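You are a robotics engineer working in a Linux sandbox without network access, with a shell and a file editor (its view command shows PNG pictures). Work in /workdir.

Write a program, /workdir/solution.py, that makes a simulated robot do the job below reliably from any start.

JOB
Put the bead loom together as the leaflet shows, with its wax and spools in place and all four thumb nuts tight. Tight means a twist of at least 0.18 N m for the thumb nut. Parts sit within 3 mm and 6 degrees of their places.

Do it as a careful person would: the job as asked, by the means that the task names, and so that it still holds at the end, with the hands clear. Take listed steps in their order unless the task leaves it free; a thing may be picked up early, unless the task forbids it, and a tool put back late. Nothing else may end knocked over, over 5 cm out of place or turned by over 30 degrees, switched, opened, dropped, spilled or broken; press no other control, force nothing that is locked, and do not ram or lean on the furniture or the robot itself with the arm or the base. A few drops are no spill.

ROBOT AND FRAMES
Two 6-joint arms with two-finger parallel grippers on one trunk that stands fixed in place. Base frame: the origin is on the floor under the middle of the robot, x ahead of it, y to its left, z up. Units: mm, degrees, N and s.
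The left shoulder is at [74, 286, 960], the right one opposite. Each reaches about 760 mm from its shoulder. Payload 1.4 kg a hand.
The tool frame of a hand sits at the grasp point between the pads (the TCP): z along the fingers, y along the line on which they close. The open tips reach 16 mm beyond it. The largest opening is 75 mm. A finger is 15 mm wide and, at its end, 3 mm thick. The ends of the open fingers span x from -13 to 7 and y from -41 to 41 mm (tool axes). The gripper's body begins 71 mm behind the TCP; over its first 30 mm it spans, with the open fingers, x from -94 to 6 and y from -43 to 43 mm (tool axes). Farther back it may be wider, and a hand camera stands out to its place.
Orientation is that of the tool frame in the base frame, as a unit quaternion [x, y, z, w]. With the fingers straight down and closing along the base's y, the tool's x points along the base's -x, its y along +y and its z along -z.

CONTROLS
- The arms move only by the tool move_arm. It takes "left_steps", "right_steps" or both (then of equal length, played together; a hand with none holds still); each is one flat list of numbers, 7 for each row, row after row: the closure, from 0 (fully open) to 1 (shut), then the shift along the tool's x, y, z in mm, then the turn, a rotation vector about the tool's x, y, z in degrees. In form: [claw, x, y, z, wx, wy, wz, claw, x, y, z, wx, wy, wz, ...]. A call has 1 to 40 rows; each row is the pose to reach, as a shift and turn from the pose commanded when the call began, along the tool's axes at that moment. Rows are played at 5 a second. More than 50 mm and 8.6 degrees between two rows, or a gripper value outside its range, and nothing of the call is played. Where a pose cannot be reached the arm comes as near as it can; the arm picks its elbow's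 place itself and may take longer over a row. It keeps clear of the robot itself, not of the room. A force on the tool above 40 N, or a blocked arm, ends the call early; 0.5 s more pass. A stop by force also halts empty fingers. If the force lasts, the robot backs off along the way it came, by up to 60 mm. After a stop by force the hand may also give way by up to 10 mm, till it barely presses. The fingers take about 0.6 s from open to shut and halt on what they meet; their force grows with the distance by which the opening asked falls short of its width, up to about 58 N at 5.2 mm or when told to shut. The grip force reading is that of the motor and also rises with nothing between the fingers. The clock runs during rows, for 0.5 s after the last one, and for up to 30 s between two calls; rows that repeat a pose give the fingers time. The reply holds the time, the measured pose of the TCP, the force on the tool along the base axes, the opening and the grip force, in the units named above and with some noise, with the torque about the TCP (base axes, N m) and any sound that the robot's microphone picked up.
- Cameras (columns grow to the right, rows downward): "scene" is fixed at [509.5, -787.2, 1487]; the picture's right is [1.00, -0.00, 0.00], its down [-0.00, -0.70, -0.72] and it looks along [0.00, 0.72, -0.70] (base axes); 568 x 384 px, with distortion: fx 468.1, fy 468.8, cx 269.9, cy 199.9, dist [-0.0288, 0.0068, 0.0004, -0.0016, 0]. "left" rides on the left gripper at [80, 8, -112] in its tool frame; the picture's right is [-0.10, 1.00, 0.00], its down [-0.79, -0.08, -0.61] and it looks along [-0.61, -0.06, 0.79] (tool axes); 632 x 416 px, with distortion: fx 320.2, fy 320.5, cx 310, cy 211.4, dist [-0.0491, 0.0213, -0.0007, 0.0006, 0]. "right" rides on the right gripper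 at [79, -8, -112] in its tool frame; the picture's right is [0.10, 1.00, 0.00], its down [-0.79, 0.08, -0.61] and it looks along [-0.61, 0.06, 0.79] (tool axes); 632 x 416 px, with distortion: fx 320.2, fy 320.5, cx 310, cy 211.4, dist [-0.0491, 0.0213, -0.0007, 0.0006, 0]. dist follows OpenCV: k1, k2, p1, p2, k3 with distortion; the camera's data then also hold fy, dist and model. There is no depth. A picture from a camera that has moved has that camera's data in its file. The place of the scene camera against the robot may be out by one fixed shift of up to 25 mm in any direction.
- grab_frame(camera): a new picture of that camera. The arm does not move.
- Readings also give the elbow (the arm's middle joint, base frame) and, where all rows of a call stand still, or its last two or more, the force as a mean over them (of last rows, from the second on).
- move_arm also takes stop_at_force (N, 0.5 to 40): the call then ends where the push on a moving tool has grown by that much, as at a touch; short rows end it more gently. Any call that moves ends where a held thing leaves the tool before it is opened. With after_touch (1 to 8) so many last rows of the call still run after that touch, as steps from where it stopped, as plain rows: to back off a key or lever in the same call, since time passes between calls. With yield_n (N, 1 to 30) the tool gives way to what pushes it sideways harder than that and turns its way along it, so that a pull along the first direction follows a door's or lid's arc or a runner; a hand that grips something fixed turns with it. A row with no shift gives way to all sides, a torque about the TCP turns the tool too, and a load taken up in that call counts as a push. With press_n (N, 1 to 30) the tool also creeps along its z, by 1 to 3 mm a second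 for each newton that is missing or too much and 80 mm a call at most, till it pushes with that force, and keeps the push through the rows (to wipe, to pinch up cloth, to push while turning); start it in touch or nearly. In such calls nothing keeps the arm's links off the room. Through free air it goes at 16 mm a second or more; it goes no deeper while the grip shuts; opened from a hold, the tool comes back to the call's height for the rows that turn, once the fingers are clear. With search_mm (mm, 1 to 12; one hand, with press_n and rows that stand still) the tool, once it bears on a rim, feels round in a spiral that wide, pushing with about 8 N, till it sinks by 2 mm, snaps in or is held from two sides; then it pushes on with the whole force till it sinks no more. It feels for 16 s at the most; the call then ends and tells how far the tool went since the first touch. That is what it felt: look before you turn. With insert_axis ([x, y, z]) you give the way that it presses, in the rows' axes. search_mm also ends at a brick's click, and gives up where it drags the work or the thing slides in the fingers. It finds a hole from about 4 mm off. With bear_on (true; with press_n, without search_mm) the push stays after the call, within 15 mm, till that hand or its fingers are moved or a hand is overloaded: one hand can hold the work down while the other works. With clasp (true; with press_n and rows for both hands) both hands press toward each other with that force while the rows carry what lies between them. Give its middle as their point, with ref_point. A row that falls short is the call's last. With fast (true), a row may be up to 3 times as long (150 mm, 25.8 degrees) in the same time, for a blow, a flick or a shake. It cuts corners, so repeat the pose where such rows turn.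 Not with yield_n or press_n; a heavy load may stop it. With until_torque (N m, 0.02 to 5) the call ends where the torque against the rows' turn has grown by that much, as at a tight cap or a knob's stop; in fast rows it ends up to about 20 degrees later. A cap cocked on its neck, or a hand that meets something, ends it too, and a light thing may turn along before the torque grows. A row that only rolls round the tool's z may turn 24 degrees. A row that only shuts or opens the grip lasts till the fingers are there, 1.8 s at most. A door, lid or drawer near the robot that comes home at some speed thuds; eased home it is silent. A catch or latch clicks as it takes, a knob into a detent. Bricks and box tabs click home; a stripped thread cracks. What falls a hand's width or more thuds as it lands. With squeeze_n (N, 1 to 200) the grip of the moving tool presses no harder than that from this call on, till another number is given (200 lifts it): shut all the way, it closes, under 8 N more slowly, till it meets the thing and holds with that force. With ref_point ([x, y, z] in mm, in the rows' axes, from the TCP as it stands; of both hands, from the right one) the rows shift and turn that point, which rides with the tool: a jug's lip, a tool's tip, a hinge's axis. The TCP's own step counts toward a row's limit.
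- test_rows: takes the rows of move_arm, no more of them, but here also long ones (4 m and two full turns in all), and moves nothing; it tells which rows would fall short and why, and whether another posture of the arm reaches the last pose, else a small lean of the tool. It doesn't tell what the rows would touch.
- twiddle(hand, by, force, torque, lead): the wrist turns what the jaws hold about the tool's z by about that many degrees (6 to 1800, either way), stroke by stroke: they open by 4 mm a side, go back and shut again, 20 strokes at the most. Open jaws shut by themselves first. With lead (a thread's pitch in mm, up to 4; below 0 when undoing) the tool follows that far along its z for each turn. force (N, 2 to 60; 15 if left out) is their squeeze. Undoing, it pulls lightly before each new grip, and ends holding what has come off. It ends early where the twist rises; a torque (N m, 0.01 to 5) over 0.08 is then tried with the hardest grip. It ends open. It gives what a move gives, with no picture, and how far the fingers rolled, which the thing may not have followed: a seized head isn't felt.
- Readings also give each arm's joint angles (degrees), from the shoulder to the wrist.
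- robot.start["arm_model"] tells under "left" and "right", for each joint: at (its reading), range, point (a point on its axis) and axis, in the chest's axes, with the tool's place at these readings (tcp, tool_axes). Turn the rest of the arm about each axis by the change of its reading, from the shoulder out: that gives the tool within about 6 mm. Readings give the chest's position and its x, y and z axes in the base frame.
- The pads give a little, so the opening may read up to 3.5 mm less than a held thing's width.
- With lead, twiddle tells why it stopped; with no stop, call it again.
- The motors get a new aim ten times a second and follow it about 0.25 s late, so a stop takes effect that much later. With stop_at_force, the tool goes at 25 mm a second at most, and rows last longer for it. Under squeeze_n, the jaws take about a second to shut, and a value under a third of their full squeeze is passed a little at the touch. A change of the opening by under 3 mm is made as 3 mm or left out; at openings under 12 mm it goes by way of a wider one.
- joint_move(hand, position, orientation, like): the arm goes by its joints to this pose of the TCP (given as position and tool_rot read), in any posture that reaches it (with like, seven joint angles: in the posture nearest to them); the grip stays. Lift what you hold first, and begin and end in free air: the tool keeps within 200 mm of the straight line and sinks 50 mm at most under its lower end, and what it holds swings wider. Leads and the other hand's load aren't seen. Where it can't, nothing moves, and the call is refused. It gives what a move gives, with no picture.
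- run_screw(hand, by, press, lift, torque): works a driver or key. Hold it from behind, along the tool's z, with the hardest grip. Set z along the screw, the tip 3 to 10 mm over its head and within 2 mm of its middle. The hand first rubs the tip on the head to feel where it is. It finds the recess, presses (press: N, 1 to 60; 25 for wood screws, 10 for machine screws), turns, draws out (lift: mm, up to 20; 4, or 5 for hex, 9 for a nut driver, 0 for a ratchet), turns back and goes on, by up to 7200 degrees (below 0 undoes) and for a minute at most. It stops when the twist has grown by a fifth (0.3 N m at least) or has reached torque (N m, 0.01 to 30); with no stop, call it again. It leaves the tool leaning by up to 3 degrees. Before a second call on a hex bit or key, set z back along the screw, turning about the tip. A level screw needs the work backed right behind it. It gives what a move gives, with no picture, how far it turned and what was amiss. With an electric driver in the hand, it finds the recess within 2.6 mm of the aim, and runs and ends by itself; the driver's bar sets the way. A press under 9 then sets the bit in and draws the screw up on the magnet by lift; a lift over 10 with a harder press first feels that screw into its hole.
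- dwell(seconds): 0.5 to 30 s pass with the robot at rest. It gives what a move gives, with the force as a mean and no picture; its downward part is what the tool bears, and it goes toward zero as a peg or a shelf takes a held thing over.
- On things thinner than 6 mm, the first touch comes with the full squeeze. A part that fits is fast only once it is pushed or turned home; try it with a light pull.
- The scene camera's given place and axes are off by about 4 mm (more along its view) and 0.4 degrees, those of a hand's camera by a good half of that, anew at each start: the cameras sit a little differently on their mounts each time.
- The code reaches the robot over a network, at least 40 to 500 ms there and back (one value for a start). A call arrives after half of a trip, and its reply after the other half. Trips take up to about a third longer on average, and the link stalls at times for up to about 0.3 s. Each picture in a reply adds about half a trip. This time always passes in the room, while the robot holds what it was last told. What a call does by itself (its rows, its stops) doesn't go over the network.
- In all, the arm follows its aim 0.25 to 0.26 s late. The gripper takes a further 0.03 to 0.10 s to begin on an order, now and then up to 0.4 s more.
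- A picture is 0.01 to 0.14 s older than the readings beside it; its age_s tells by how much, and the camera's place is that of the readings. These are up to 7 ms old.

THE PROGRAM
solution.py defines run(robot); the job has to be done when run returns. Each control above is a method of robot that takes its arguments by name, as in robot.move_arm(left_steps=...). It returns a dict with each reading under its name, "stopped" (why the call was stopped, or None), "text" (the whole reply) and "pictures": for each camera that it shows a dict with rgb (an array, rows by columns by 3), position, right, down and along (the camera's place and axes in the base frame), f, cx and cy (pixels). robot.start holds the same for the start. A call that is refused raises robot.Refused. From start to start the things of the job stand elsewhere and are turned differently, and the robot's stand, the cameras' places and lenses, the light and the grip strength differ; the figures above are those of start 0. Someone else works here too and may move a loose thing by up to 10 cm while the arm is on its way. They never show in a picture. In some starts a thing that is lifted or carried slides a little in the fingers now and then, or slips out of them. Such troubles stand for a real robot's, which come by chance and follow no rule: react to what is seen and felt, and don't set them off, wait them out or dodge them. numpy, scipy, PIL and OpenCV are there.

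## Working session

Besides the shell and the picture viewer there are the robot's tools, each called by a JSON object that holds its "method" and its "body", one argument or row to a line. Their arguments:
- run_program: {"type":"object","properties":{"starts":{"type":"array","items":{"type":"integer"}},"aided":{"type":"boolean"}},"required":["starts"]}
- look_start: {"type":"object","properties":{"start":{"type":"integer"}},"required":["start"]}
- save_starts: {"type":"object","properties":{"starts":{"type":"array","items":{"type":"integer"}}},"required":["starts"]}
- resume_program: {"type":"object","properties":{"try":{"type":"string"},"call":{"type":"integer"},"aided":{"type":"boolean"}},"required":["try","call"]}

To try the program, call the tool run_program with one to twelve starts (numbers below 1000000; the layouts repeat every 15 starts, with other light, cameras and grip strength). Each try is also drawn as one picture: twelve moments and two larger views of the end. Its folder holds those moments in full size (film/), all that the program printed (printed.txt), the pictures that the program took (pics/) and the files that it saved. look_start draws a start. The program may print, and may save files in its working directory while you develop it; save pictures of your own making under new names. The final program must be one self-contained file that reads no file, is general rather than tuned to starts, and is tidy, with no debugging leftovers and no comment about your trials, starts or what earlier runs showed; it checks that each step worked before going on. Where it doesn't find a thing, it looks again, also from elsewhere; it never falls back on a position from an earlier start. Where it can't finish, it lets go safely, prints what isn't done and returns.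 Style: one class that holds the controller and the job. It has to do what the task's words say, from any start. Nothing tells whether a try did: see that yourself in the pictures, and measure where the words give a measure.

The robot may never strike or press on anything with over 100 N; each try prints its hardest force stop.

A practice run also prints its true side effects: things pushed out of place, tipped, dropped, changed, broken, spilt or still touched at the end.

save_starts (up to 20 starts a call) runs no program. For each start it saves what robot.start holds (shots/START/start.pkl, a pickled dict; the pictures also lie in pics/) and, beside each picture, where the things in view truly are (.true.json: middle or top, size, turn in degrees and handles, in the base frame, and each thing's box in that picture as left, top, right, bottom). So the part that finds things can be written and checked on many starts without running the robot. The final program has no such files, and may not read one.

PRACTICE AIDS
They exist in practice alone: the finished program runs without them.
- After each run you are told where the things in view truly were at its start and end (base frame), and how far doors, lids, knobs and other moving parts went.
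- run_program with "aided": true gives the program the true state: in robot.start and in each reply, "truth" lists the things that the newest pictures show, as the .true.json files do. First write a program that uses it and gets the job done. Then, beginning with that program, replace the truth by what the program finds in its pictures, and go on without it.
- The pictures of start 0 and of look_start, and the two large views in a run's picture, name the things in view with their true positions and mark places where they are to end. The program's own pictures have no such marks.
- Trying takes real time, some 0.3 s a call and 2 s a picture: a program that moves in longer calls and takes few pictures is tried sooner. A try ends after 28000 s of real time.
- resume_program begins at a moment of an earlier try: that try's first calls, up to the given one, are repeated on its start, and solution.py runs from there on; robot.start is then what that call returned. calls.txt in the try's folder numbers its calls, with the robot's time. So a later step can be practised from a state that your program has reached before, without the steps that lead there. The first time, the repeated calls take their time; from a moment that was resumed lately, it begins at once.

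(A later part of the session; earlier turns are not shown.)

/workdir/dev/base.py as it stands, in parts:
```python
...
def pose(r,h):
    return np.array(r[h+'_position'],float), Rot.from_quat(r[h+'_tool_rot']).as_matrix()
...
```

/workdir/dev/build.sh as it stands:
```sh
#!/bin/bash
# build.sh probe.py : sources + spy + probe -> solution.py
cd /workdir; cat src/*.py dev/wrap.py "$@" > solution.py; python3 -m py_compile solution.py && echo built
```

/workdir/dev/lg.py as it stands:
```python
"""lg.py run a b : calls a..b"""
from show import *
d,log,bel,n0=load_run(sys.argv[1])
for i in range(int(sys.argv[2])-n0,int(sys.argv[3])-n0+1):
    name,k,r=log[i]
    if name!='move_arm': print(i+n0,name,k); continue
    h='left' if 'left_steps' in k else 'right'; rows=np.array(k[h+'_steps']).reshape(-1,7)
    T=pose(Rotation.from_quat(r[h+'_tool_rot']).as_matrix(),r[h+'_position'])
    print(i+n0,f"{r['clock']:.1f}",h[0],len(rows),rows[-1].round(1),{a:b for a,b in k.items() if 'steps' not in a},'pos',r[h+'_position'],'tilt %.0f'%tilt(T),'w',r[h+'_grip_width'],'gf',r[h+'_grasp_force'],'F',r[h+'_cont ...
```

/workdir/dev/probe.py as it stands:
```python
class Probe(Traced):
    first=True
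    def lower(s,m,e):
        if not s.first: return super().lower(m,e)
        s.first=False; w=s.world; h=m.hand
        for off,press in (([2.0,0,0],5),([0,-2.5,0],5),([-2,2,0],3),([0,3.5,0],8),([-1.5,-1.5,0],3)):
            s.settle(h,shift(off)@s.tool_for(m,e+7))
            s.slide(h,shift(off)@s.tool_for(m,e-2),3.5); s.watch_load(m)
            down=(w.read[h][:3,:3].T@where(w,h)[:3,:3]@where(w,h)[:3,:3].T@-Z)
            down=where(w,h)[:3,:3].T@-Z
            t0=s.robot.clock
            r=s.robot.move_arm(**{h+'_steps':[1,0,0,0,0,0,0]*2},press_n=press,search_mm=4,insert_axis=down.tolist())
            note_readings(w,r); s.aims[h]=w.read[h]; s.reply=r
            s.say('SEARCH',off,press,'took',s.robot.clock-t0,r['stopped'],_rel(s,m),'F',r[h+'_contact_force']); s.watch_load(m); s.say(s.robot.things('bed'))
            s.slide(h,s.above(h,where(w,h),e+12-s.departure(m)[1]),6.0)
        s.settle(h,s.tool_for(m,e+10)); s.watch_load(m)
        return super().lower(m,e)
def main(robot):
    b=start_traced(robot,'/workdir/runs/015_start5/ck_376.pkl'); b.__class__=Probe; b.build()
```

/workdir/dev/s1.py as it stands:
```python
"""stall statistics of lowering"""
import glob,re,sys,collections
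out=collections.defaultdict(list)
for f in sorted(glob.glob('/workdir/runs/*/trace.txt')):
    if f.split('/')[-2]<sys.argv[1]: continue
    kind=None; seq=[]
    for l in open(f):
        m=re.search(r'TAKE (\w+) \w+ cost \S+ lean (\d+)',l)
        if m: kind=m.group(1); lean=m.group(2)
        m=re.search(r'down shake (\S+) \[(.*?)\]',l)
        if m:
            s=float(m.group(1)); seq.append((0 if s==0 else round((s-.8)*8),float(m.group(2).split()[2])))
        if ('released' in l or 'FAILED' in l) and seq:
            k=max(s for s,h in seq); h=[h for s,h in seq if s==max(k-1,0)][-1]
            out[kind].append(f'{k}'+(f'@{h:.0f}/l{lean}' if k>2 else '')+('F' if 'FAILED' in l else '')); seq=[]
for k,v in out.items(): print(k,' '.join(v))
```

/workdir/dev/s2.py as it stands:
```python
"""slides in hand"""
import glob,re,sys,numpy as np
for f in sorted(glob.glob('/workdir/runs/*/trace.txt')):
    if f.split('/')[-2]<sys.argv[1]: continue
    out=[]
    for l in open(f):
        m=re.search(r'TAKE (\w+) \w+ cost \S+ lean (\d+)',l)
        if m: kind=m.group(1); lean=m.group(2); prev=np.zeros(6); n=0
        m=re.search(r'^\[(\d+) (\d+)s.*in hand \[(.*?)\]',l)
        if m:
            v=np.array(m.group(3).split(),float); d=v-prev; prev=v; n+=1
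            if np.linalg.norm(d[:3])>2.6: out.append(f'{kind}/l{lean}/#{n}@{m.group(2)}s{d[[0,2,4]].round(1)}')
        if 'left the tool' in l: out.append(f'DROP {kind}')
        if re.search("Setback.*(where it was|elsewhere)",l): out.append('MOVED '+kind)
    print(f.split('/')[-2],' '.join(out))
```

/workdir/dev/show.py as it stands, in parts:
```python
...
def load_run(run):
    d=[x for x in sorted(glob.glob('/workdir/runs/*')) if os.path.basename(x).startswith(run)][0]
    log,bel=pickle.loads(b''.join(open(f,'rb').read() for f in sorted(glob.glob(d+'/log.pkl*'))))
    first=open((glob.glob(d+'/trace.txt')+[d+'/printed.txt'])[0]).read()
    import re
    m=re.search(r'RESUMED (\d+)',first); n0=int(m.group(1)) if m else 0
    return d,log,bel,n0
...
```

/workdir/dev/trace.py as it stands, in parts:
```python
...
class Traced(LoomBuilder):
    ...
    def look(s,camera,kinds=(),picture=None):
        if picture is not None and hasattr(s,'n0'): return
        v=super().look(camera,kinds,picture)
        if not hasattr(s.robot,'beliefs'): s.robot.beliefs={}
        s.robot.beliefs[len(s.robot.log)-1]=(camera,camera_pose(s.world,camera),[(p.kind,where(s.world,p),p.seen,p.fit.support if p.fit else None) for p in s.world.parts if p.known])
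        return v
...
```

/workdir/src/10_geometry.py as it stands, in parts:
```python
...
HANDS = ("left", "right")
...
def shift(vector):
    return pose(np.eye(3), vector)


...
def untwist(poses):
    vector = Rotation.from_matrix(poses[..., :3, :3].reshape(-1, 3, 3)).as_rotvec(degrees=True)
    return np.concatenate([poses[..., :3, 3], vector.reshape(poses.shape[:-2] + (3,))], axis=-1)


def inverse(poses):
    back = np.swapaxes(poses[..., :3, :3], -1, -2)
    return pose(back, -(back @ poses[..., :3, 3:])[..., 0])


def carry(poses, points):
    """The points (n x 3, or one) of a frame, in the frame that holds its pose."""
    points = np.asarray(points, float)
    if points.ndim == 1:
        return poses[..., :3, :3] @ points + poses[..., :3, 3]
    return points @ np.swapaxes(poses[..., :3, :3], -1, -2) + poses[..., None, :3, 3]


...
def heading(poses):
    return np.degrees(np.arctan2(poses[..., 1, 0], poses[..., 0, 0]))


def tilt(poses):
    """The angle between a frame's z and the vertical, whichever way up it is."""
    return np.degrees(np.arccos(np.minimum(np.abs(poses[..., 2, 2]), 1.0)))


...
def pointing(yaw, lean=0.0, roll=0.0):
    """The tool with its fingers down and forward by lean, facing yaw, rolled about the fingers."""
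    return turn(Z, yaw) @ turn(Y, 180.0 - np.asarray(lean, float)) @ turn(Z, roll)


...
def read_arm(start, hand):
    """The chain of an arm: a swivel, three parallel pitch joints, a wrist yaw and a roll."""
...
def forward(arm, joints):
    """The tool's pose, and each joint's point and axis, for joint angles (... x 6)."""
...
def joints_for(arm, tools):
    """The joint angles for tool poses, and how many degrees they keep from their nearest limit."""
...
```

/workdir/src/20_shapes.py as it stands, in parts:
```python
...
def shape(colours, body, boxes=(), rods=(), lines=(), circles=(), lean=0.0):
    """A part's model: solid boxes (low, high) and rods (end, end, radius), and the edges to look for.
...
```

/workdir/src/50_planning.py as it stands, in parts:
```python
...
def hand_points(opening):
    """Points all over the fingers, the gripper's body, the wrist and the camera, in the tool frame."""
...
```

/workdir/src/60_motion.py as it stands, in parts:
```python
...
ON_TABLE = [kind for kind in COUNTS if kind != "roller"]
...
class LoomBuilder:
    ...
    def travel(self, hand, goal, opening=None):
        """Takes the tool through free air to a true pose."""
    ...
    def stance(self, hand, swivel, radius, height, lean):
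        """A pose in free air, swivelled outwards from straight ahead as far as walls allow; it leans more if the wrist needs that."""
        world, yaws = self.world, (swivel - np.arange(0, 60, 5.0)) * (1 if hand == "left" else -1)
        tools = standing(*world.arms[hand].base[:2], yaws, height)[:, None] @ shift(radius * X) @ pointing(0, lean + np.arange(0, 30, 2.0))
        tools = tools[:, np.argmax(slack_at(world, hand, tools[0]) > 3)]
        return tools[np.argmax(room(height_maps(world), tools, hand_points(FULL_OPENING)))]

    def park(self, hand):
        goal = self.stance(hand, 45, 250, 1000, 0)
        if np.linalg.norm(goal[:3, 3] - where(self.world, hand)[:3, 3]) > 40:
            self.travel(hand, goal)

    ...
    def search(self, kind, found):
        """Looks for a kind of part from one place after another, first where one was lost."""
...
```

```bash
cd /workdir/dev; grep -h "meet the robot" ../runs/*/trace.txt | cut -c1-230 | awk 'NR%6==1'; python3 lg.py 028_start25 296 305 | cut -c1-230; grep -A3 "^\[29[0-9].*TAKE" ../runs/028_start25/trace.txt | cut -c1-200; python3 lg.py 028_start28 352 362 | cut -c1-230;  grep "TAKE nut" ../runs/028_start28/trace.txt | head -5 | cut -c1-200; python3 lg.py 028_start20 130 135 | cut -c1-230; sed -n '/^\[12[0-9] /,/^\[14[0-9] /p' ../runs/028_start20/trace.txt | cut -c1-200
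```

```text
   !! None ["right hand out of reach, approached as far as the arm can: row 7 (row 7: the arm would meet the robot's body; short by 6.0 mm and 7.0 degrees)"]
   !! None ["right hand out of reach, approached as far as the arm can: row 1 (row 1: the arm would meet the robot's body; short by 3.0 mm and 3.0 degrees)"]
-280 90 0 slack0 at [145] right hand would fall short: row 26, 27, 28, 29, 30, 31, 32, 33, 34, 35, 36, 37, 38, 39, 40 (row 26: the arm would meet the robot's body; short by 5.0 mm and 0.0 degrees; no clear posture reaches the last
      [133] move_arm None ["left hand out of reach, approached as far as the arm can: row 5 (row 5: the arm would meet the robot's body; short by 22.0 mm and 5.0 degrees)"]
      [323] move_arm None ["left hand out of reach, approached as far as the arm can: row 3 (row 3: the arm would meet the robot's body; short by 6.0 mm and 0.0 degrees)"]
      [352] move_arm None ["left hand out of reach, approached as far as the arm can: row 3 (row 3: the arm would meet the robot's body; short by 6.0 mm and 0.0 degrees)"]
      [367] move_arm None ["right hand out of reach, approached as far as the arm can: row 2 (row 2: the arm would meet the robot's body; short by 16.0 mm and 0.0 degrees)"]
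      [383] move_arm None ["right hand out of reach, approached as far as the arm can: row 2 (row 2: the arm would meet the robot's body; short by 14.0 mm and 0.0 degrees)"]
296 grab_frame {'camera': 'scene'}
297 521.0 r 21 [   0.5   28.7  347.9 -134.4   16.4    4.6  163.6] {} pos [302.9, -368.6, 997.9] tilt 2 w 37.7 gf 0.0 F [1.1, 0.1, -0.9] J [-16.   3.  97.  78.  90.  -0.] 
298 526.7 l 24 [   0.4  356.9 -405.   128.6   11.2   -9.6  164.2] {} pos [251.9, -33.0, 831.9] tilt 7 w 45.0 gf 0.1 F [0.3, 0.7, 2.2] J [ 66.  30. 100.  42.  91. -56.] 
299 grab_frame {'camera': 'left'}
300 528.9 l 11 [ 0.4  0.8 -2.3 36.  -0.1  0.2  0. ] {} pos [253.0, -34.9, 811.2] tilt 7 w 45.0 gf 0.1 F [0.4, 0.3, 2.5] J [ 66.  33. 102.  38.  91. -56.] 
301 532.7 l 16 [  0.4  -4.6   9.9 -95.9   0.    0.    0. ] {} pos [253.1, -33.5, 905.0] tilt 7 w 45.0 gf 0.1 F [-0.6, 1.4, 0.0] J [ 66.  25.  90.  58.  91. -56.] 
302 534.7 l 2 [ 0.4  3.3 -9.1 74.9  0.2  0.  -0. ] {} pos [252.9, -33.2, 831.7] tilt 7 w 45.0 gf 0.1 F [-4.5, 7.2, 0.8] J [ 66.  31. 100.  42.  91. -56.] 
303 grab_frame {'camera': 'left'}
304 537.0 l 11 [ 0.4  1.9 -3.4 37.1  0.   0.3 -0.1] {} pos [252.8, -33.9, 811.5] tilt 7 w 45.0 gf 0.0 F [-3.8, 6.2, 1.3] J [ 66.  33. 102.  39.  91. -56.] 
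305 540.7 l 15 [  0.4  -3.7   9.7 -95.    0.    0.    0. ] {} pos [252.7, -34.0, 903.4] tilt 6 w 45.0 gf 0.1 F [4.0, -5.7, 0.5] J [ 66.  26.  90.  58.  91. -56.] 
[296 515s] TAKE nut left cost 1.0 lean 0 grip [-3.  0. 22.] askew  at [264.  -5. 740.] -> seat [-80.  50.] true ([264.0, -7.0, 748.0], 65.0, 0)
      [300] move_arm None ["left hand out of reach, approached as far as the arm can: row 3 (row 3: the arm would meet the robot's body; short by 4.0 mm and 0.0 degrees)"]
Setback: the arm was stopped.
[301 533s] CHECKPOINT nut
352 602.4 r 8 [   0.5   -7.4    1.9  -10.6    0.6   -0.4 -163.7] {'fast': True} pos [412.0, -140.0, 851.9] tilt 4 w 37.8 gf 0.1 F [6.4, 3.6, 0.2] J [ 29.  41.  79.  64.  90. -42.] 
353 603.8 r 3 [  0.5  -2.4  -2.7   3.2  -0.    0.1 -72. ] {'fast': True} pos [415.0, -137.3, 848.4] tilt 4 w 37.8 gf 0.0 F [6.2, 4.6, -1.3] J [  30.   31.   96.   57.   90. -113.] 
354 605.0 r 3 [  0.5   0.4   2.1 -28.3  -0.1  -0.2   0.3] {} pos [414.8, -137.9, 874.5] tilt 4 w 37.8 gf 0.0 F [-0.9, -0.7, -2.6] J [  30.   29.   92.   63.   90. -113.] 
355 grab_frame {'camera': 'scene'}
356 610.5 r 24 [  0.4 -74.7 231.6  70.9  -1.2  -1.2 154.1] {} pos [255.9, -276.1, 876.0] tilt 14 w 44.8 gf 0.1 F [-1.3, 1.6, 0.9] J [  4. -16. 142.  40.  90.  11.] 
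357 612.9 r 9 [  0.4  -4.8   0.9 -18.3  -0.    0.    0. ] {} pos [251.3, -276.6, 891.8] tilt 13 w 44.8 gf 0.1 F [-1.3, -0.2, -0.8] J [  4. -18. 139.  45.  90.  11.] 
358 615.2 r 8 [ 0.4 -3.7  0.7 -1.4 -0.1 -0.6 -0.2] {} pos [256.0, -276.4, 895.2] tilt 15 w 44.8 gf 0.1 F [1.4, -1.1, 0.6] J [  4. -18. 139.  45.  90.  11.] 
359 616.6 r 3 [  0.4  59.7 -11.1  58.6   4.3  18.    4.5] {} pos [235.9, -277.4, 851.2] tilt 4 w 44.8 gf 0.1 F [1.4, -0.1, 3.6] J [  4.  -8. 142.  42.  90.  13.] 
360 619.4 r 11 [  0.4  -3.6   0.6 -46.4   0.    0.    0. ] {} pos [232.8, -277.7, 894.3] tilt 3 w 44.8 gf 0.1 F [0.1, 0.6, 0.3] J [  4. -12. 134.  54.  90.  13.] 
361 621.7 r 8 [ 0.4 -2.4  0.4 -2.3 -0.2 -0.9 -0.2] {} pos [235.1, -278.1, 897.7] tilt 4 w 44.8 gf 0.1 F [-0.6, 0.7, -0.6] J [  4. -12. 134.  54.  90.  13.] 
362 623.1 r 2 [ 0.4 27.9 -5.9 72.7  1.8  7.7  2. ] {} pos [222.5, -278.0, 839.3] tilt 2 w 44.8 gf 0.0 F [5.0, -1.0, 3.3] J [  4.  -3. 142.  43.  90.  15.] 
[250 418s] TAKE nut right cost 1.1 lean 0 grip [-3.  0. 22.] askew  at [ 212. -413.  740.] -> seat [-80. -50.] true ([209.0, -410.0, 748.0], 148.0, 0)
[281 469s] TAKE nut right cost 1.2 lean 0 grip [-3.  0. 22.] askew  at [ 244. -226.  740.] -> seat [80. 50.] true ([241.0, -224.0, 748.0], -4.0, 0)
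[316 530s] TAKE nut left cost 2.1 lean 26 grip [-7.  0. 23.] askew  at [ 243. -149.  740.] -> seat [-80.  50.] true ([241.0, -148.0, 748.0], -104.0, 0)
[355 605s] TAKE nut right cost 2.1 lean 0 grip [-3.  0. 22.] askew  at [ 219. -280.  740.] -> seat [ 80. -50.] true ([217.0, -278.0, 748.0], 119.0, 0)
[358 615s] TAKE nut right cost 2.1 lean 0 grip [-3.  0. 22.] askew  at [ 219. -280.  740.] -> seat [ 80. -50.] true ([217.0, -278.0, 748.0], 119.0, 0)
130 237.7 r 23 [   0.9  503.2 -336.9 -262.5   16.4   25.3   99.1] {} pos [324.5, -451.4, 916.1] tilt 10 w 7.0 gf 0.1 F [-1.8, 1.5, -0.8] J [-30.  27.  88.  75.  90.   3.] 
131 grab_frame {'camera': 'right'}
132 239.9 r 3 [  0.9  63.7 -69.9 -68.2  -1.2 -12.   13.2] {} pos [244.6, -482.3, 995.2] tilt 3 w 7.0 gf 0.1 F [0.0, 1.9, -3.2] J [-45.   4.  96.  77.  90.   2.] 
133 241.6 l 5 [  0.9  72.2  66.1 102.6  -5.2 -24.3 -21.2] {} pos [235.4, 388.0, 912.6] tilt 21 w 8.1 gf 0.1 F [3.1, 3.5, 2.4] J [-27. -26. 140.  45.  90.   2.] 
134 243.2 l 4 [  0.9 -73.2 -52.2 -65.1   2.6  20.5  12.7] {} pos [296.7, 365.6, 1000.6] tilt 1 w 8.1 gf 0.0 F [-7.0, -1.1, -4.9] J [-16.   3.  96.  80.  90.   1.] 
135 244.9 r 5 [   0.9 -138.5  -46.9   83.8    0.4    2.     8.9] {} pos [304.2, -614.9, 919.1] tilt 0 w 7.0 gf 0.2 F [-5.6, 7.6, -2.5] J [-52.  40.  65.  75.  90.   3.] 
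```

```bash
cd /workdir && ls runs/028_start25/film/ && python3 -c "
import cv2,glob,numpy as np
fs=sorted(glob.glob('runs/028_start25/film/*'))
ims=[cv2.imread(f) for f in fs]
print([i.shape for i in ims])
sel=[cv2.resize(i,(800,int(800*i.shape[0]/i.shape[1]))) for i in (ims[9],ims[10],ims[-2],ims[-1])]
h=min(i.shape[0] for i in sel); sel=[i[:h] for i in sel]
cv2.imwrite('v/a.png',np.vstack([np.hstack(sel[:2]),np.hstack(sel[2:])]))"; grep -h "test_rows" -l dev/*.py
```

```text
00_0s.png
01_25s.png
02_56s.png
03_80s.png
04_109s.png
05_158s.png
06_197s.png
07_278s.png
08_348s.png
09_443s.png
10_606s.png
11_653s.png
[(400, 640, 3), (400, 640, 3), (400, 640, 3), (400, 640, 3), (400, 640, 3), (400, 640, 3), (400, 640, 3), (400, 640, 3), (400, 640, 3), (400, 640, 3), (400, 640, 3), (400, 640, 3)]
dev/e3.py
```

View /workdir/v/a.png

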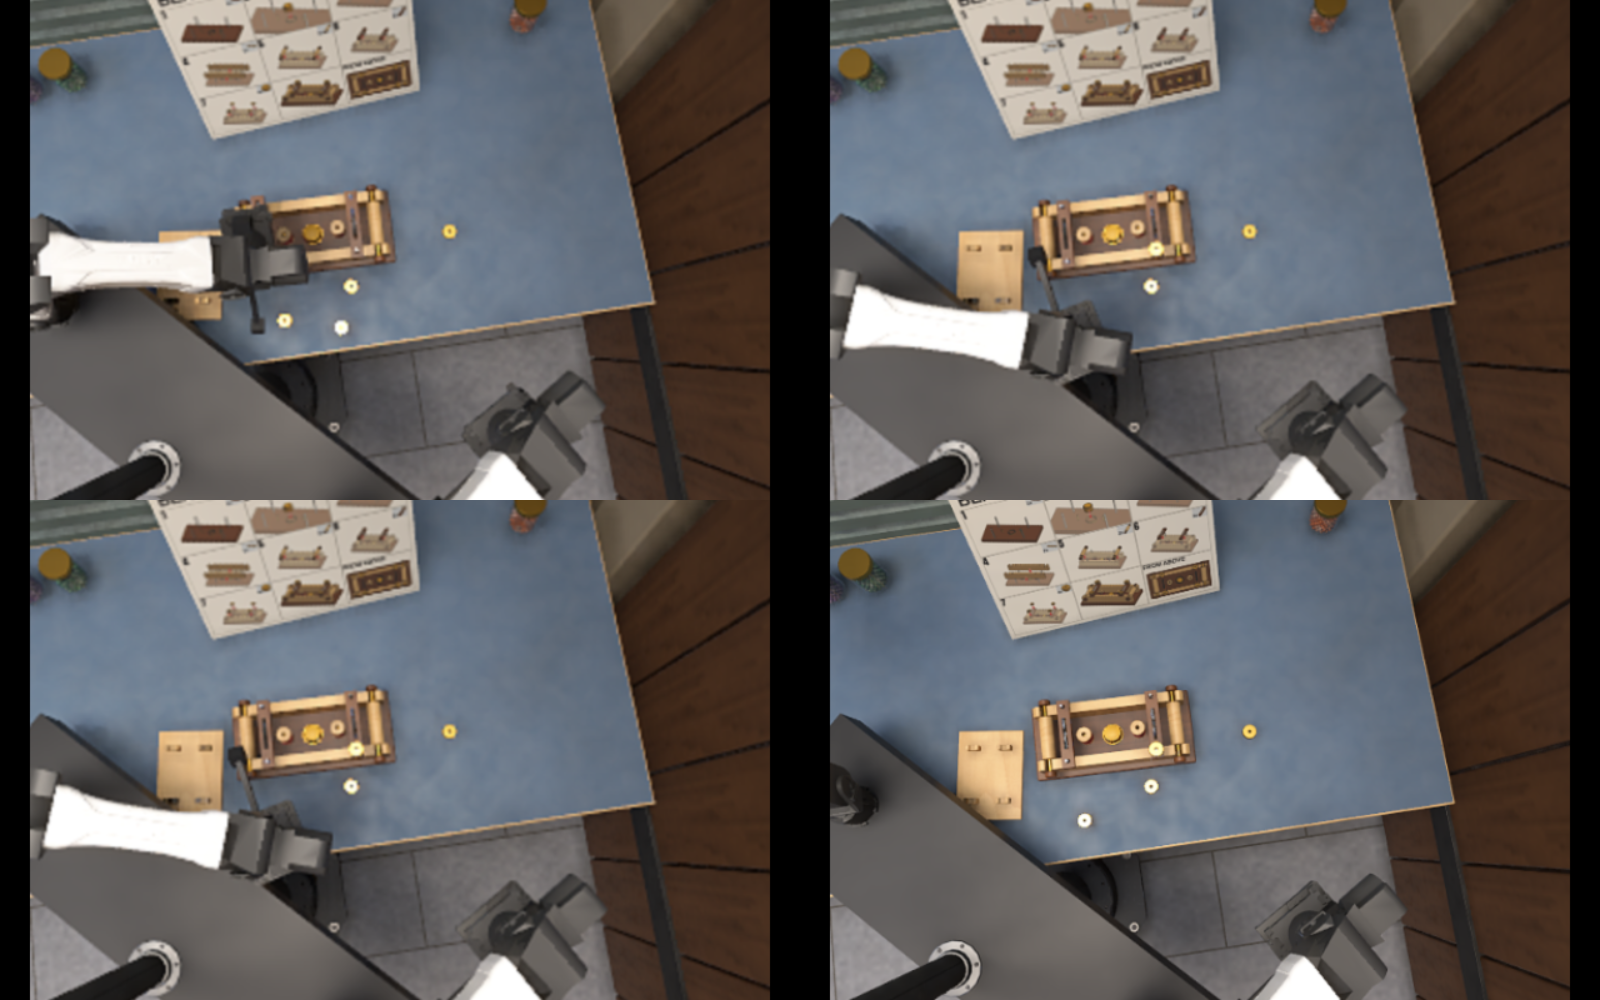

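```bash
cd /workdir/dev && cat > e8.py <<'EOF'
def main(robot):
    import re
    b=Traced(robot); w=b.world
    for c in ('scene',*HANDS): b.look(c,ON_TABLE,robot.start['pictures'][c])
    b.park('right'); b.travel('left',b.stance('left',0,300,950,0))
    hand='left'; arm=w.arms[hand]; r=np.random.default_rng(0); out=[]
    def test(poses,opening):
        rows=np.c_[np.full(len(poses),1-opening/75),untwist(inverse(b.aims[hand])@poses)]
        try: t=robot.robot.test_rows(left_steps=rows.ravel().tolist())['text']
        except robot.Refused as e: t='REFUSED '+str(e)
        out.append((poses,opening,t))
    n=0
    while n<700:
        y=r.uniform(-50,480); z=r.uniform(750,900); lean=r.choice([-30,-20,-10,0,0,0,10,20,35]); yaw=r.uniform(-180,180)
        R=pointing(yaw,lean)
        xs=np.linspace(350,180,35)
        poses=shift(np.c_[xs,0*xs+y,0*xs+z])@R
        J,s=joints_for(arm,poses)
        if (s[:12]<3).any(): continue
        poses=poses[:np.argmax(np.append(s<1,True))]
        j0=joints_for(arm,b.aims[hand])[0]
        lead=forward(arm,np.linspace(j0,J[0],6)[1:-1])[0]
        test(np.concatenate([lead,poses]),r.choice([8,45,75])); n+=1
    pickle.dump((out,arm),open('probe.pkl','wb'))
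    for o in out[:4]: print('NOTE',o[2][-300:])
EOF
cd .. && dev/build.sh dev/trace.py dev/e8.py
```

```text
built
```

{"method": "run_program", "body": {
  "starts": [25],
  "aided": true
}}

```text
start 25: the program ran to its end; ended at 136 s after 702 calls; force stops 0; side effects: none; picture: runs/029_start25/film.png
truly, at the start (base frame, mm): loom bed middle [423.0, 48.0, 784.0], turned -46.0 degrees; thread wax middle [468.0, -243.0, 750.0], turned 130.0 degrees; warp spool middle [482.0, -170.0, 760.0], turned 139.0 degrees; loom side middle [373.0, 300.0, 763.0], turned -60.0 degrees; warp roller middle [206.0, 214.0, 763.0], turned -53.0 degrees; comb bar middle [638.0, -69.0, 749.0], turned 27.0 degrees; warp spool middle [530.0, -261.0, 760.0], turned -78.0 degrees; loom side middle [620.0, 71.0, 763.0], turned 139.0 degrees; warp roller middle [243.0, 167.0, 763.0], turned -53.0 degrees; comb bar middle [599.0, -357.0, 749.0], turned -77.0 degrees; thumb nut middle [388.0, -68.0, 748.0], turned 41.0 degrees; thumb nut middle [264.0, -7.0, 748.0], turned 65.0 degrees; thumb nut middle [316.0, -100.0, 748.0], turned 18.0 degrees; thumb nut middle [582.0, -155.0, 748.0], turned 14.0 degrees; roller rest middle [224.0, 191.0, 753.0], turned -53.0 degrees
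truly, at the end (base frame, mm): loom bed middle [423.0, 48.0, 784.0], turned -46.0 degrees; thread wax middle [468.0, -243.0, 750.0], turned 130.0 degrees; warp spool middle [482.0, -170.0, 760.0], turned 139.0 degrees; loom side middle [373.0, 300.0, 763.0], turned -60.0 degrees; warp roller middle [206.0, 214.0, 763.0], turned -53.0 degrees; comb bar middle [638.0, -69.0, 749.0], turned 27.0 degrees; warp spool middle [530.0, -261.0, 760.0], turned -78.0 degrees; loom side middle [620.0, 71.0, 763.0], turned 139.0 degrees; warp roller middle [243.0, 167.0, 763.0], turned -53.0 degrees; comb bar middle [599.0, -357.0, 749.0], turned -77.0 degrees; thumb nut middle [388.0, -68.0, 748.0], turned 41.0 degrees; thumb nut middle [264.0, -7.0, 748.0], turned 65.0 degrees; thumb nut middle [316.0, -100.0, 748.0], turned 18.0 degrees; thumb nut middle [582.0, -155.0, 748.0], turned 14.0 degrees; roller rest middle [224.0, 191.0, 753.0], turned -53.0 degrees; leaflet middle [680.0, 266.0, 873.0], turned -40.0 degrees
NOTE left hand would fall short: row 31, 32, 33, 34, 35, 36, 37, 38, 39 (row 31: the arm would meet the robot's body; short by 8.0 mm and 0.0 degrees;
NOTE left hand would fall short: row 25, 26, 27, 28, 29, 30, 31, 32, 33, 34, 35, 36, 37, 38, 39 (row 25: the arm would meet the robot's body; short by
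NOTE left hand would fall short: row 36, 37, 38, 39 (row 36: the arm would meet the robot's body; short by 4.0 mm and 0.0 degrees; no clear posture re
NOTE every row is in reach
real time 140 cpu 7
```

```bash
cd /workdir/dev && cat > /tmp/a.py <<'EOF'
from lib import *
import re
out,arm=pickle.load(open('../runs/029_start25/probe.pkl','rb'))
B=[];free=[]
for poses,op,t in out:
    m=re.search(r"\(row (\d+): the arm would meet the robot's body; short by (\S+) mm",t)
    if m and int(m.group(1))>5:
        i=int(m.group(1))-1; P=shift(float(m.group(2))*X)@poses[i]; B.append((P,op)); 
    elif 'every row' in t: free.append((poses[-1],op))
print(len(B),len(free))
def dist(pts):
    d=np.maximum(np.c_[pts[:,0]-164,np.abs(pts[:,1])-425,np.maximum(pts[:,2]-858,838-pts[:,2])],0); return np.linalg.norm(d,axis=1)
rows=[]
for P,op in B:
    pts=hand_points(op); d=dist(carry(P,pts)); J=joints_for(arm,P)[0]
    # nearest platform edge point in the tool frame
    edge=np.array([[164,y,z] for y in range(-425,426,3) for z in (838,848,858)],float); e=carry(inverse(P),edge)
    k=np.argmin(np.linalg.norm(e-[-44,0,-100],axis=1))
    rows.append([d.min(),*pts[d.argmin()],op,*P[:3,3],tilt(P),heading(P),*J,*e[k]])
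rows=np.array(rows); rows=rows[np.argsort(-rows[:,0])]
np.set_printoptions(precision=0)
print(np.percentile(rows[:,0],[0,5,25,50,75,90,95,100]))
print(rows[:120:3])
pickle.dump((B,free,arm),open('/tmp/B.pkl','wb'))
EOF
PYTHONPATH=.:$PYTHONPATH python3 /tmp/a.py
```

```text
525 175
[ 0.  0.  1.  9. 16. 25. 30. 84.]
[[  84.   94.  -20. -106.    8.  264.  320.  874.   20. -164.   -5.  -20.  145.   35.   94.   11.   95.   29.  -18.]
 [  63.   94.  -20. -106.    8.  263.  375.  889.   35. -166.  -23.  -34.  153.   26.   85.   -7.   97.   19.  -31.]
 [  55.    6.   19.  -24.    8.  228.  303.  836.    0. -171.   -3.   -3.  142.   40.   90.    6.   62.   17.  -22.]
 [  49.    6.   51.  -52.   45.  236.  324.  820.   10. -169.   -8.   -8.  151.   28.   90.    3.   62.   17.  -50.]
 [  33.    6.   11.    0.    8.  206.  436.  866.    0.  -84.  -52.   -3.  135.   49.   90.   44.    7.   43.    8.]
 [  33.    6.  -26.   16.   45.  206.  198.  896.   10.  146.   35.  -18.  138.   50.   90.    1.   33.  -35.   33.]
 [  32.  -18.   10.    4.    8.  196.  331.  898.   30.  -54.  -63.  -17.  150.   63.   64.   59.  -87.  -16.   -4.]
 [  31.  -42.  -19.  -24.    8.  206.  293.  862.   20.   97.   34.   -4.  144.   54.  105.  -48.  -67.  -51.  -20.]
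 [  31.    6.    8.   12.    8.  202.  351.  877.   20.  -91.  -14.  -28.  148.   54.  109.   74.    1.   38.   20.]
 [  30.    6.   19.  -24.    8.  210.  347.  847.   10.  -99.  -36.   -3.  143.   48.   83.   45.  -49.   54.  -20.]
 [  29.    6.   -9.    8.    8.  205.  283.  836.   30.  128.   27.   20.  131.   57.  102.  -22.  -14.  -75.  -34.]
 [  28.    6.    7.   16.    8.  204.  196.  857.   20. -125.    7.   -1.  143.   49.   72.   60.  -26.   69.  -11.]
 [  27.    6.    9.    8.    8.  202.  317.  870.    0. -123.  -18.  -17.  145.   52.   90.   39.  -11.   53.   12.]
 [  26.    6.   35.  -66.    8.  198.  272.  779.    0. -178.    8.    4.  154.   22.   90.   11.   34.    4.  -79.]
 [  26.  -35.  -16.  -17.    8.  214.   61.  846.   10.   70.   60.   11.  124.   39.   82.  -50.  -41.  -39.   -5.]
 [  26.    6.   35.  -59.    8.  223.  348.  808.    0. -111.  -26.   -0.  148.   32.   90.   42.  -16.   70.  -50.]
 [  25.    6.  -29.  -45.    8.  202.  217.  815.    0.  168.   27.   -0.  146.   34.   90.   14.   35.  -17.  -43.]
 [  25.    6.    7.   16.    8.  192.  314.  888.   10.  -85.  -12.  -31.  147.   63.  100.   83.  -22.   25.   35.]
 [  25.    6.   -9.    8.    8.  199.  224.  871.    0.  130.   33.  -10.  140.   51.   90.  -17.   -4.  -49.   13.]
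 [  24.    6.   22.  -31.    8.  208.  370.  839.    0. -123.  -32.   -5.  144.   41.   90.   25.   -6.   56.  -19.]
 [  24.    6.  -44.  -71.    8.  227.  264.  801.    0.  109.   23.    1.  149.   30.   90.  -48.  -18.  -73.  -57.]
 [  24.    6.  -35.  -59.    8.  228.   83.  815.   20.  114.   52.    6.  140.   15.   85.  -14.    4.  -61.  -47.]
 [  23.  -29.  -14.  -10.    8.  209.  302.  862.    0.   59.   16.  -28.  153.   55.   90. -105.  -55.  -20.    4.]
 [  23.    6.   44.  -71.    8.  230.  315.  808.   20. -100.    0.  -10.  155.   31.  110.   79.  -13.   66.  -48.]
 [  23.  -94.  -44.  -71.    8.  240.   70.  755.   35.   65.   41.   23.  139.    7.   56.  -71.  -72.  -76.  -75.]
 [  22.  -94.  -44.  -71.    8.  265.  232.  803.    0.   59.   30.    3.  146.   31.   90.  -91.  -86.  -66.  -55.]
 [  21.    6.   26.  -38.    8.  212.  131.  827.   10. -133.   44.    1.  140.   40.  100.   92.   12.   49.  -33.]
 [  21.   -2.   44.  -71.    8.  228.  431.  792.    0.  -79.  -47.   10.  141.   28.   90.   53.   -5.   64.  -66.]
 [  21.    6.   40.   16.   75.  204.  314.  851.   10. -165.   -9.    0.  138.   51.   89.    6.   35.   27.   -1.]
 [  20.    6.   -7.   16.    8.  184.  269.  886.   35.  129.  -10.  -52.  157.   57.   60.  -57.   37.   -5.    8.]
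 [  20.  -29.  -14.  -10.    8.  210.  265.  858.    0.   53.   30.  -24.  152.   52.   90.  -97.  -56.  -15.    0.]
 [  20.    6.  -44.  -71.    8.  226.   92.  778.   10.  101.   57.   33.  115.   42.   94.  -21.  -30.  -72.  -86.]
 [  20.  -94.  -44.  -71.    8.  239.  304.  770.   10.   81.    3.    3.  156.   22.   80.  -95.  -52.  -70.  -80.]
 [  19.    6.  -16.  -17.    8.  198.  178.  845.    0.  142.   41.   -1.  138.   43.   90.    3.   11.  -42.  -13.]
 [  19.    6.  -35.  -59.    8.  202.  265.  801.   10.  141.   22.    9.  144.   37.   93.  -17.   15.  -54.  -56.]
 [  19.    6.   44. -101.   75.  227.  125.  753.    0. -101.   37.   17.  148.   15.   90.  116.  -31.   70.  -95.]
 [  18.  -86.  -44. -101.   45.  268.  124.  759.   20.   63.   58.   35.  121.   34.  107.  -57.  -73.  -63. -110.]
 [  18.    6.  -44. -101.    8.  231.  -17.  753.   20.   98.   61.   31.  122.    8.   83.  -20.  -33.  -67. -100.]
 [  18.    6.  -14.  -10.    8.  195.   66.  850.    0.  143.   57.   16.  117.   47.   90.   20.    9.  -39.   -8.]
 [  17.    6.  -44.  -71.    8.  212.  -13.  798.    0.  137.   62.   36.  100.   44.   90.   18.   13.  -56.  -60.]]
```

```bash
cd /workdir/dev && cat > /tmp/a.py <<'EOF'
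from lib import *
from scipy.optimize import least_squares
B,free,arm=pickle.load(open('/tmp/B.pkl','rb'))
P=np.array([b[0] for b in B]); op=np.array([b[1] for b in B]); Fp=np.array([b[0] for b in free])
print(arm.base,arm.points[:3],arm.limits)
def dist(pts):
    d=np.maximum(np.stack([pts[...,0]-164,np.abs(pts[...,1])-425,np.abs(pts[...,2]-848)-10],-1),0); return np.linalg.norm(d,axis=-1)
def base(pts,top):
    d=pts-arm.base; d[...,2]=np.maximum(np.abs(pts[...,2]-(858+top)/2)-(top-858)/2,0); return np.linalg.norm(d,axis=-1)
for o in (8,45,75):
    d=dist(carry(P[op==o],hand_points(75))).min(1); print(o,np.percentile(d,[5,25,50,75,90,95,98,100]))
pts=carry(P,hand_points(75)); d=dist(pts).min(1); b=base(pts,960).min(1); J=joints_for(arm,P)[0]
for i in np.argsort(-d)[:14]: print(d[i].round(),hand_points(75)[dist(pts[i]).argmin()].round(),b[i].round(),hand_points(75)[base(pts[i],960).argmin()].round(),J[i].round())
pts=carry(Fp,hand_points(75)); print('free',np.percentile(dist(pts).min(1),[0,5,25,50]),np.percentile(base(pts,960).min(1),[0,5,25,50]),np.percentile(b,[0,5,25,50]))
from show import *
for run,i,h in (('028_start25',300,'left'),('028_start28',356,'right'),('028_start28',359,'right'),('028_start28',362,'right'),('028_start20',133,'left')):
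    _,log,_,_=load_run(run); r=log[i][2]; T=pose(Rotation.from_quat(r[h+'_tool_rot']).as_matrix(),r[h+'_position']); arm=read_arm(log[0][2],h)
    q=carry(T,hand_points(75)); print(run,dist(q).min(),base(q,960).min())
EOF
PYTHONPATH=.:$PYTHONPATH python3 /tmp/a.py
```

```text
[ 60.1 300.1 919.3] [[  60.1  300.1  919.3]
 [  74.5  286.2  960.2]
 [ 129.5  233.4 1212.9]] [[-148.  173.]
 [ -88.  118.]
 [   2.  175.]
 [ -88.   88.]
 [   2.  178.]
 [-118.  118.]]
8 [ 0.    0.    0.17  5.04 17.85 26.14 52.07 80.39]
45 [ 0.    0.    0.    2.47  9.17 17.55 25.15 74.34]
75 [ 0.    0.    0.11  3.47 13.42 16.86 25.98 58.65]
80.0 [  6.  53. -24.] 71.0 [  94.   20. -130.] [ -5. -20. 145.  35.  94.  11.]
74.0 [  6.  53. -24.] 71.0 [  94.   20. -130.] [  1. -21. 146.  36.  97.  19.]
63.0 [  94.  -20. -106.] 64.0 [  94.  -20. -130.] [-23. -34. 153.  26.  85.  -7.]
59.0 [  6. -40.  16.] 67.0 [  94.   20. -106.] [ 16. -19. 139.  51.  92.   9.]
53.0 [  94.  -20. -106.] 57.0 [  94.  -20. -130.] [-18. -35. 156.  24.  83. -10.]
53.0 [  6.  59. -38.] 73.0 [  94.  -10. -130.] [-16.  -9. 146.  33.  90.  -1.]
51.0 [ 6. 40. 16.] 68.0 [  94.   20. -106.] [-16. -17. 140.  47.  91.   7.]
49.0 [  6.  53. -24.] 72.0 [  94.   20. -122.] [ -3.  -3. 142.  40.  90.   6.]
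48.0 [  6.  53. -24.] 67.0 [  94.  -20. -122.] [ -9.  -4. 144.  40.  90.  -7.]
46.0 [  6.  66. -52.] 62.0 [  94.   10. -130.] [ -8.  -8. 151.  28.  90.   3.]
46.0 [  6.  53. -24.] 71.0 [  94.   20. -130.] [-10. -12. 145.  38.  93.  18.]
33.0 [  6. -47. -10.] 68.0 [  94.  -20. -130.] [ 31. -20. 148.  32.  88.  -7.]
30.0 [ 6. 40. 16.] 70.0 [  94.   20. -106.] [-15. -15. 136.  58.  90.  12.]
30.0 [  6.  68. -59.] 60.0 [  94.   10. -130.] [ -8.   2. 150.  29.  90.   3.]
free [ 0.    0.87  7.88 14.84] [ 44.74  62.9   91.83 124.75] [ 33.59  60.15  96.16 118.8 ]
028_start25 0.0 316.50102883895573
028_start28 81.55420928859755 74.25109871721692
028_start28 57.02068299639567 73.58541265757034
028_start28 43.301830406517894 72.6124786892069
028_start20 63.802586512659765 72.93966647224399
```

```bash
cd /workdir/dev && grep -E "released|tightened|Setback|TAKE" ../runs/028_start27/trace.txt | sed -E 's/released.*\(\[([0-9-].*) bed/rel \1 bed/' | cut -c1-170 | head -40; python3 s1.py 028; python3 s2.py 028
```

```text
[16 36s] TAKE wax left cost 0.8 lean 0 grip [-3.  0. 25.] askew  at [318.  73. 740.] -> seat [0. 0.] true None
[38 78s]   rel 453.0, 72.0, 768.0], 42.0, 0) bed [([452.0, 73.0, 784.0], -91.0, 0)]
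[38 78s] TAKE spool right cost 1.4 lean 10 grip [-2.  0. 36.] askew  at [ 308. -262.  740.] -> seat [49.  0.] true ([308.0, -261.0, 760.0], -69.0, 0)
[63 128s]   rel 452.0, 24.0, 778.0], 133.0, 0) bed [([452.0, 73.0, 784.0], -91.0, 0)]
[63 128s] TAKE spool left cost 2.0 lean 26 grip [-6.  0. 36.] askew  at [ 378. -182.  740.] -> seat [-49.   0.] true ([377.0, -181.0, 760.0], 79.0, 0)
[88 177s]   rel 452.0, 122.0, 778.0], 121.0, 0) bed [([452.0, 73.0, 784.0], -91.0, 0)]
[88 177s] TAKE side left cost 3.4 lean 14 grip [17.  0. 39.] askew [ 0. 16.] at [632. 293. 740.] -> seat [  0. -50.] true ([632.0, 291.0, 763.0], 83.0, 0)
[116 226s]   rel 403.0, 73.0, 781.0], 89.0, 0) bed [([452.0, 73.0, 784.0], -91.0, 0)]
[153 324s] TAKE side right cost 3.6 lean 44 grip [-30.   0.  38.] askew [-0.  0.] at [597. -27. 740.] -> seat [ 0. 50.] true ([597.0, -27.0, 763.0], -101.0, 0)
[283 565s]   rel 500.0, 57.0, 781.0], -90.0, 0) bed [([449.0, 57.0, 784.0], -89.0, 0)]
[283 565s] TAKE roller left cost 0.8 lean 8 grip [-4.  0.  8.] askew [0. 0.] at [475. 299. 762.] -> seat [-118.    0.] true ([477.0, 297.0, 763.0], -92.0, 8)
[308 612s]   rel 448.0, 174.0, 789.0], -90.0, 9) bed [([449.0, 57.0, 784.0], -89.0, 0)]
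[308 612s] TAKE roller left cost 1.1 lean 20 grip [-6.  0.  8.] askew [0. 0.] at [477. 359. 762.] -> seat [118.   0.] true ([479.0, 357.0, 763.0], -92.0, 9)
[331 653s]   rel 450.0, -62.0, 789.0], -89.0, 9) bed [([449.0, 57.0, 784.0], -89.0, 0)]
[331 653s] TAKE comb right cost 1.3 lean 14 grip [-6.  0. 20.] askew [-0.  0.] at [ 408. -382.  740.] -> seat [80.  0.] true ([409.0, -380.0, 749.0], 98.0, 0)
[355 698s]   rel 450.0, -24.0, 813.0], 91.0, 0) bed [([449.0, 57.0, 784.0], -89.0, 0)]
[355 698s] TAKE comb right cost 2.8 lean 38 grip [-23.   0.  19.] askew [0. 0.] at [ 497. -235.  740.] -> seat [-80.   0.] true ([498.0, -235.0, 749.0], -128.0, 0)
[379 738s]   rel 449.0, 137.0, 813.0], -89.0, 0) bed [([449.0, 57.0, 784.0], -89.0, 0)]
[379 738s] TAKE nut right cost 1.1 lean 0 grip [-3.  0. 22.] askew  at [ 293. -146.  740.] -> seat [ 80. -50.] true ([295.0, -145.0, 748.0], 24.0, 0)
Setback: the nut isn't where it was.
[384 754s] TAKE nut right cost 1.1 lean 0 grip [-3.  0. 22.] askew  at [ 379. -268.  740.] -> seat [ 80. -50.] true ([380.0, -267.0, 748.0], -118.0, 0)
[405 789s]   rel 400.0, -24.0, 830.0], 108.0, 0) bed [([449.0, 57.0, 784.0], -90.0, 0)]
[419 816s]   tightened 2300 ([400.0, -24.0, 830.0], -125.0, 0) PAST SEAT -127.0 bed [([449.0, 57.0, 784.0], -90.0, 0)]
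[419 816s] TAKE nut left cost 1.1 lean 10 grip [-1.  0. 23.] askew  at [333. 144. 740.] -> seat [-80. -50.] true ([335.0, 143.0, 748.0], -112.0, 0)
[443 866s]   rel 399.0, 136.0, 830.0], 76.0, 0) bed [([449.0, 57.0, 784.0], -90.0, 0)]
[456 888s]   tightened 2300 ([399.0, 136.0, 830.0], -162.0, 0) PAST SEAT -122.0 bed [([449.0, 57.0, 784.0], -90.0, 0)]
[456 888s] TAKE nut left cost 1.6 lean 20 grip [-6.  0. 23.] askew  at [572. 163. 740.] -> seat [-80.  50.] true ([573.0, 161.0, 748.0], -103.0, 0)
[478 926s]   rel 499.0, 137.0, 830.0], -108.0, 0) bed [([449.0, 57.0, 784.0], -90.0, 0)]
[491 951s]   tightened 2300 ([499.0, 137.0, 830.0], 25.0, 0) PAST SEAT -133.0 bed [([449.0, 57.0, 784.0], -90.0, 0)]
[497 967s] TAKE nut right cost 1.5 lean 20 grip [-6.  0. 23.] askew  at [339. -96. 740.] -> seat [80. 50.] true ([341.0, -97.0, 748.0], 24.0, 0)
[519 1010s]   rel 500.0, -23.0, 830.0], 53.0, 0) bed [([449.0, 57.0, 784.0], -90.0, 0)]
[634 1225s]   tightened 2232.0 ([498.0, -24.0, 824.0], 27.0, 0) PAST SEAT 26.0 bed [([448.0, 56.0, 784.0], -90.0, 0)]
wax 0 0 0 0 0 0 0 0
spool 1 0 0 1 1 1 1 2F 0 2 0 1 1 1 1 0 0
side 0 0 0 1 0 0 0 0 0 6@23/l44 1 0 1 1 1 0
roller 0 1 0 2 0 0 0 0 0 1 1 1 0 1 1 0
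comb 0 0 1 2 0 2F 0 0 0 0 1 0 0 0 0 1 0
nut 1 0 0 0 1 0 1 0 1 0 0 0 0 0 0 1 0 0 0 1 0 0 0 0 0 1 2F 2
028_start20 spool/l20/#1@124s[ 1.7  2.8 -0.8]
028_start24 spool/l0/#1@118s[ 1.1  2.6 -0.7] comb/l50/#1@485s[ 1.2 -2.7  5.4] nut/l20/#1@724s[1.4 2.5 0.1]
028_start25 side/l32/#1@219s[1.2 2.9 0.1]
028_start26 side/l20/#1@275s[ 1.5  3.6 -0. ] roller/l20/#2@382s[-0.8 -2.9 -0.8] comb/l44/#1@474s[3.7 2.1 0.5]
028_start27 spool/l26/#1@156s[ 2.2  3.2 -1.3] side/l14/#1@196s[ 0.4  3.4 -0.8] side/l44/#8@390s[-4.   1.3  0.1] MOVED nut
028_start28 DROP side
028_start29 side/l14/#1@219s[ 0.9 -2.6 -1.7]
028_start30 spool/l20/#1@86s[ 2.1  2.2 -0.5] spool/l26/#1@125s[ 1.3  3.3 -0.6] DROP nut
029_start25 
```

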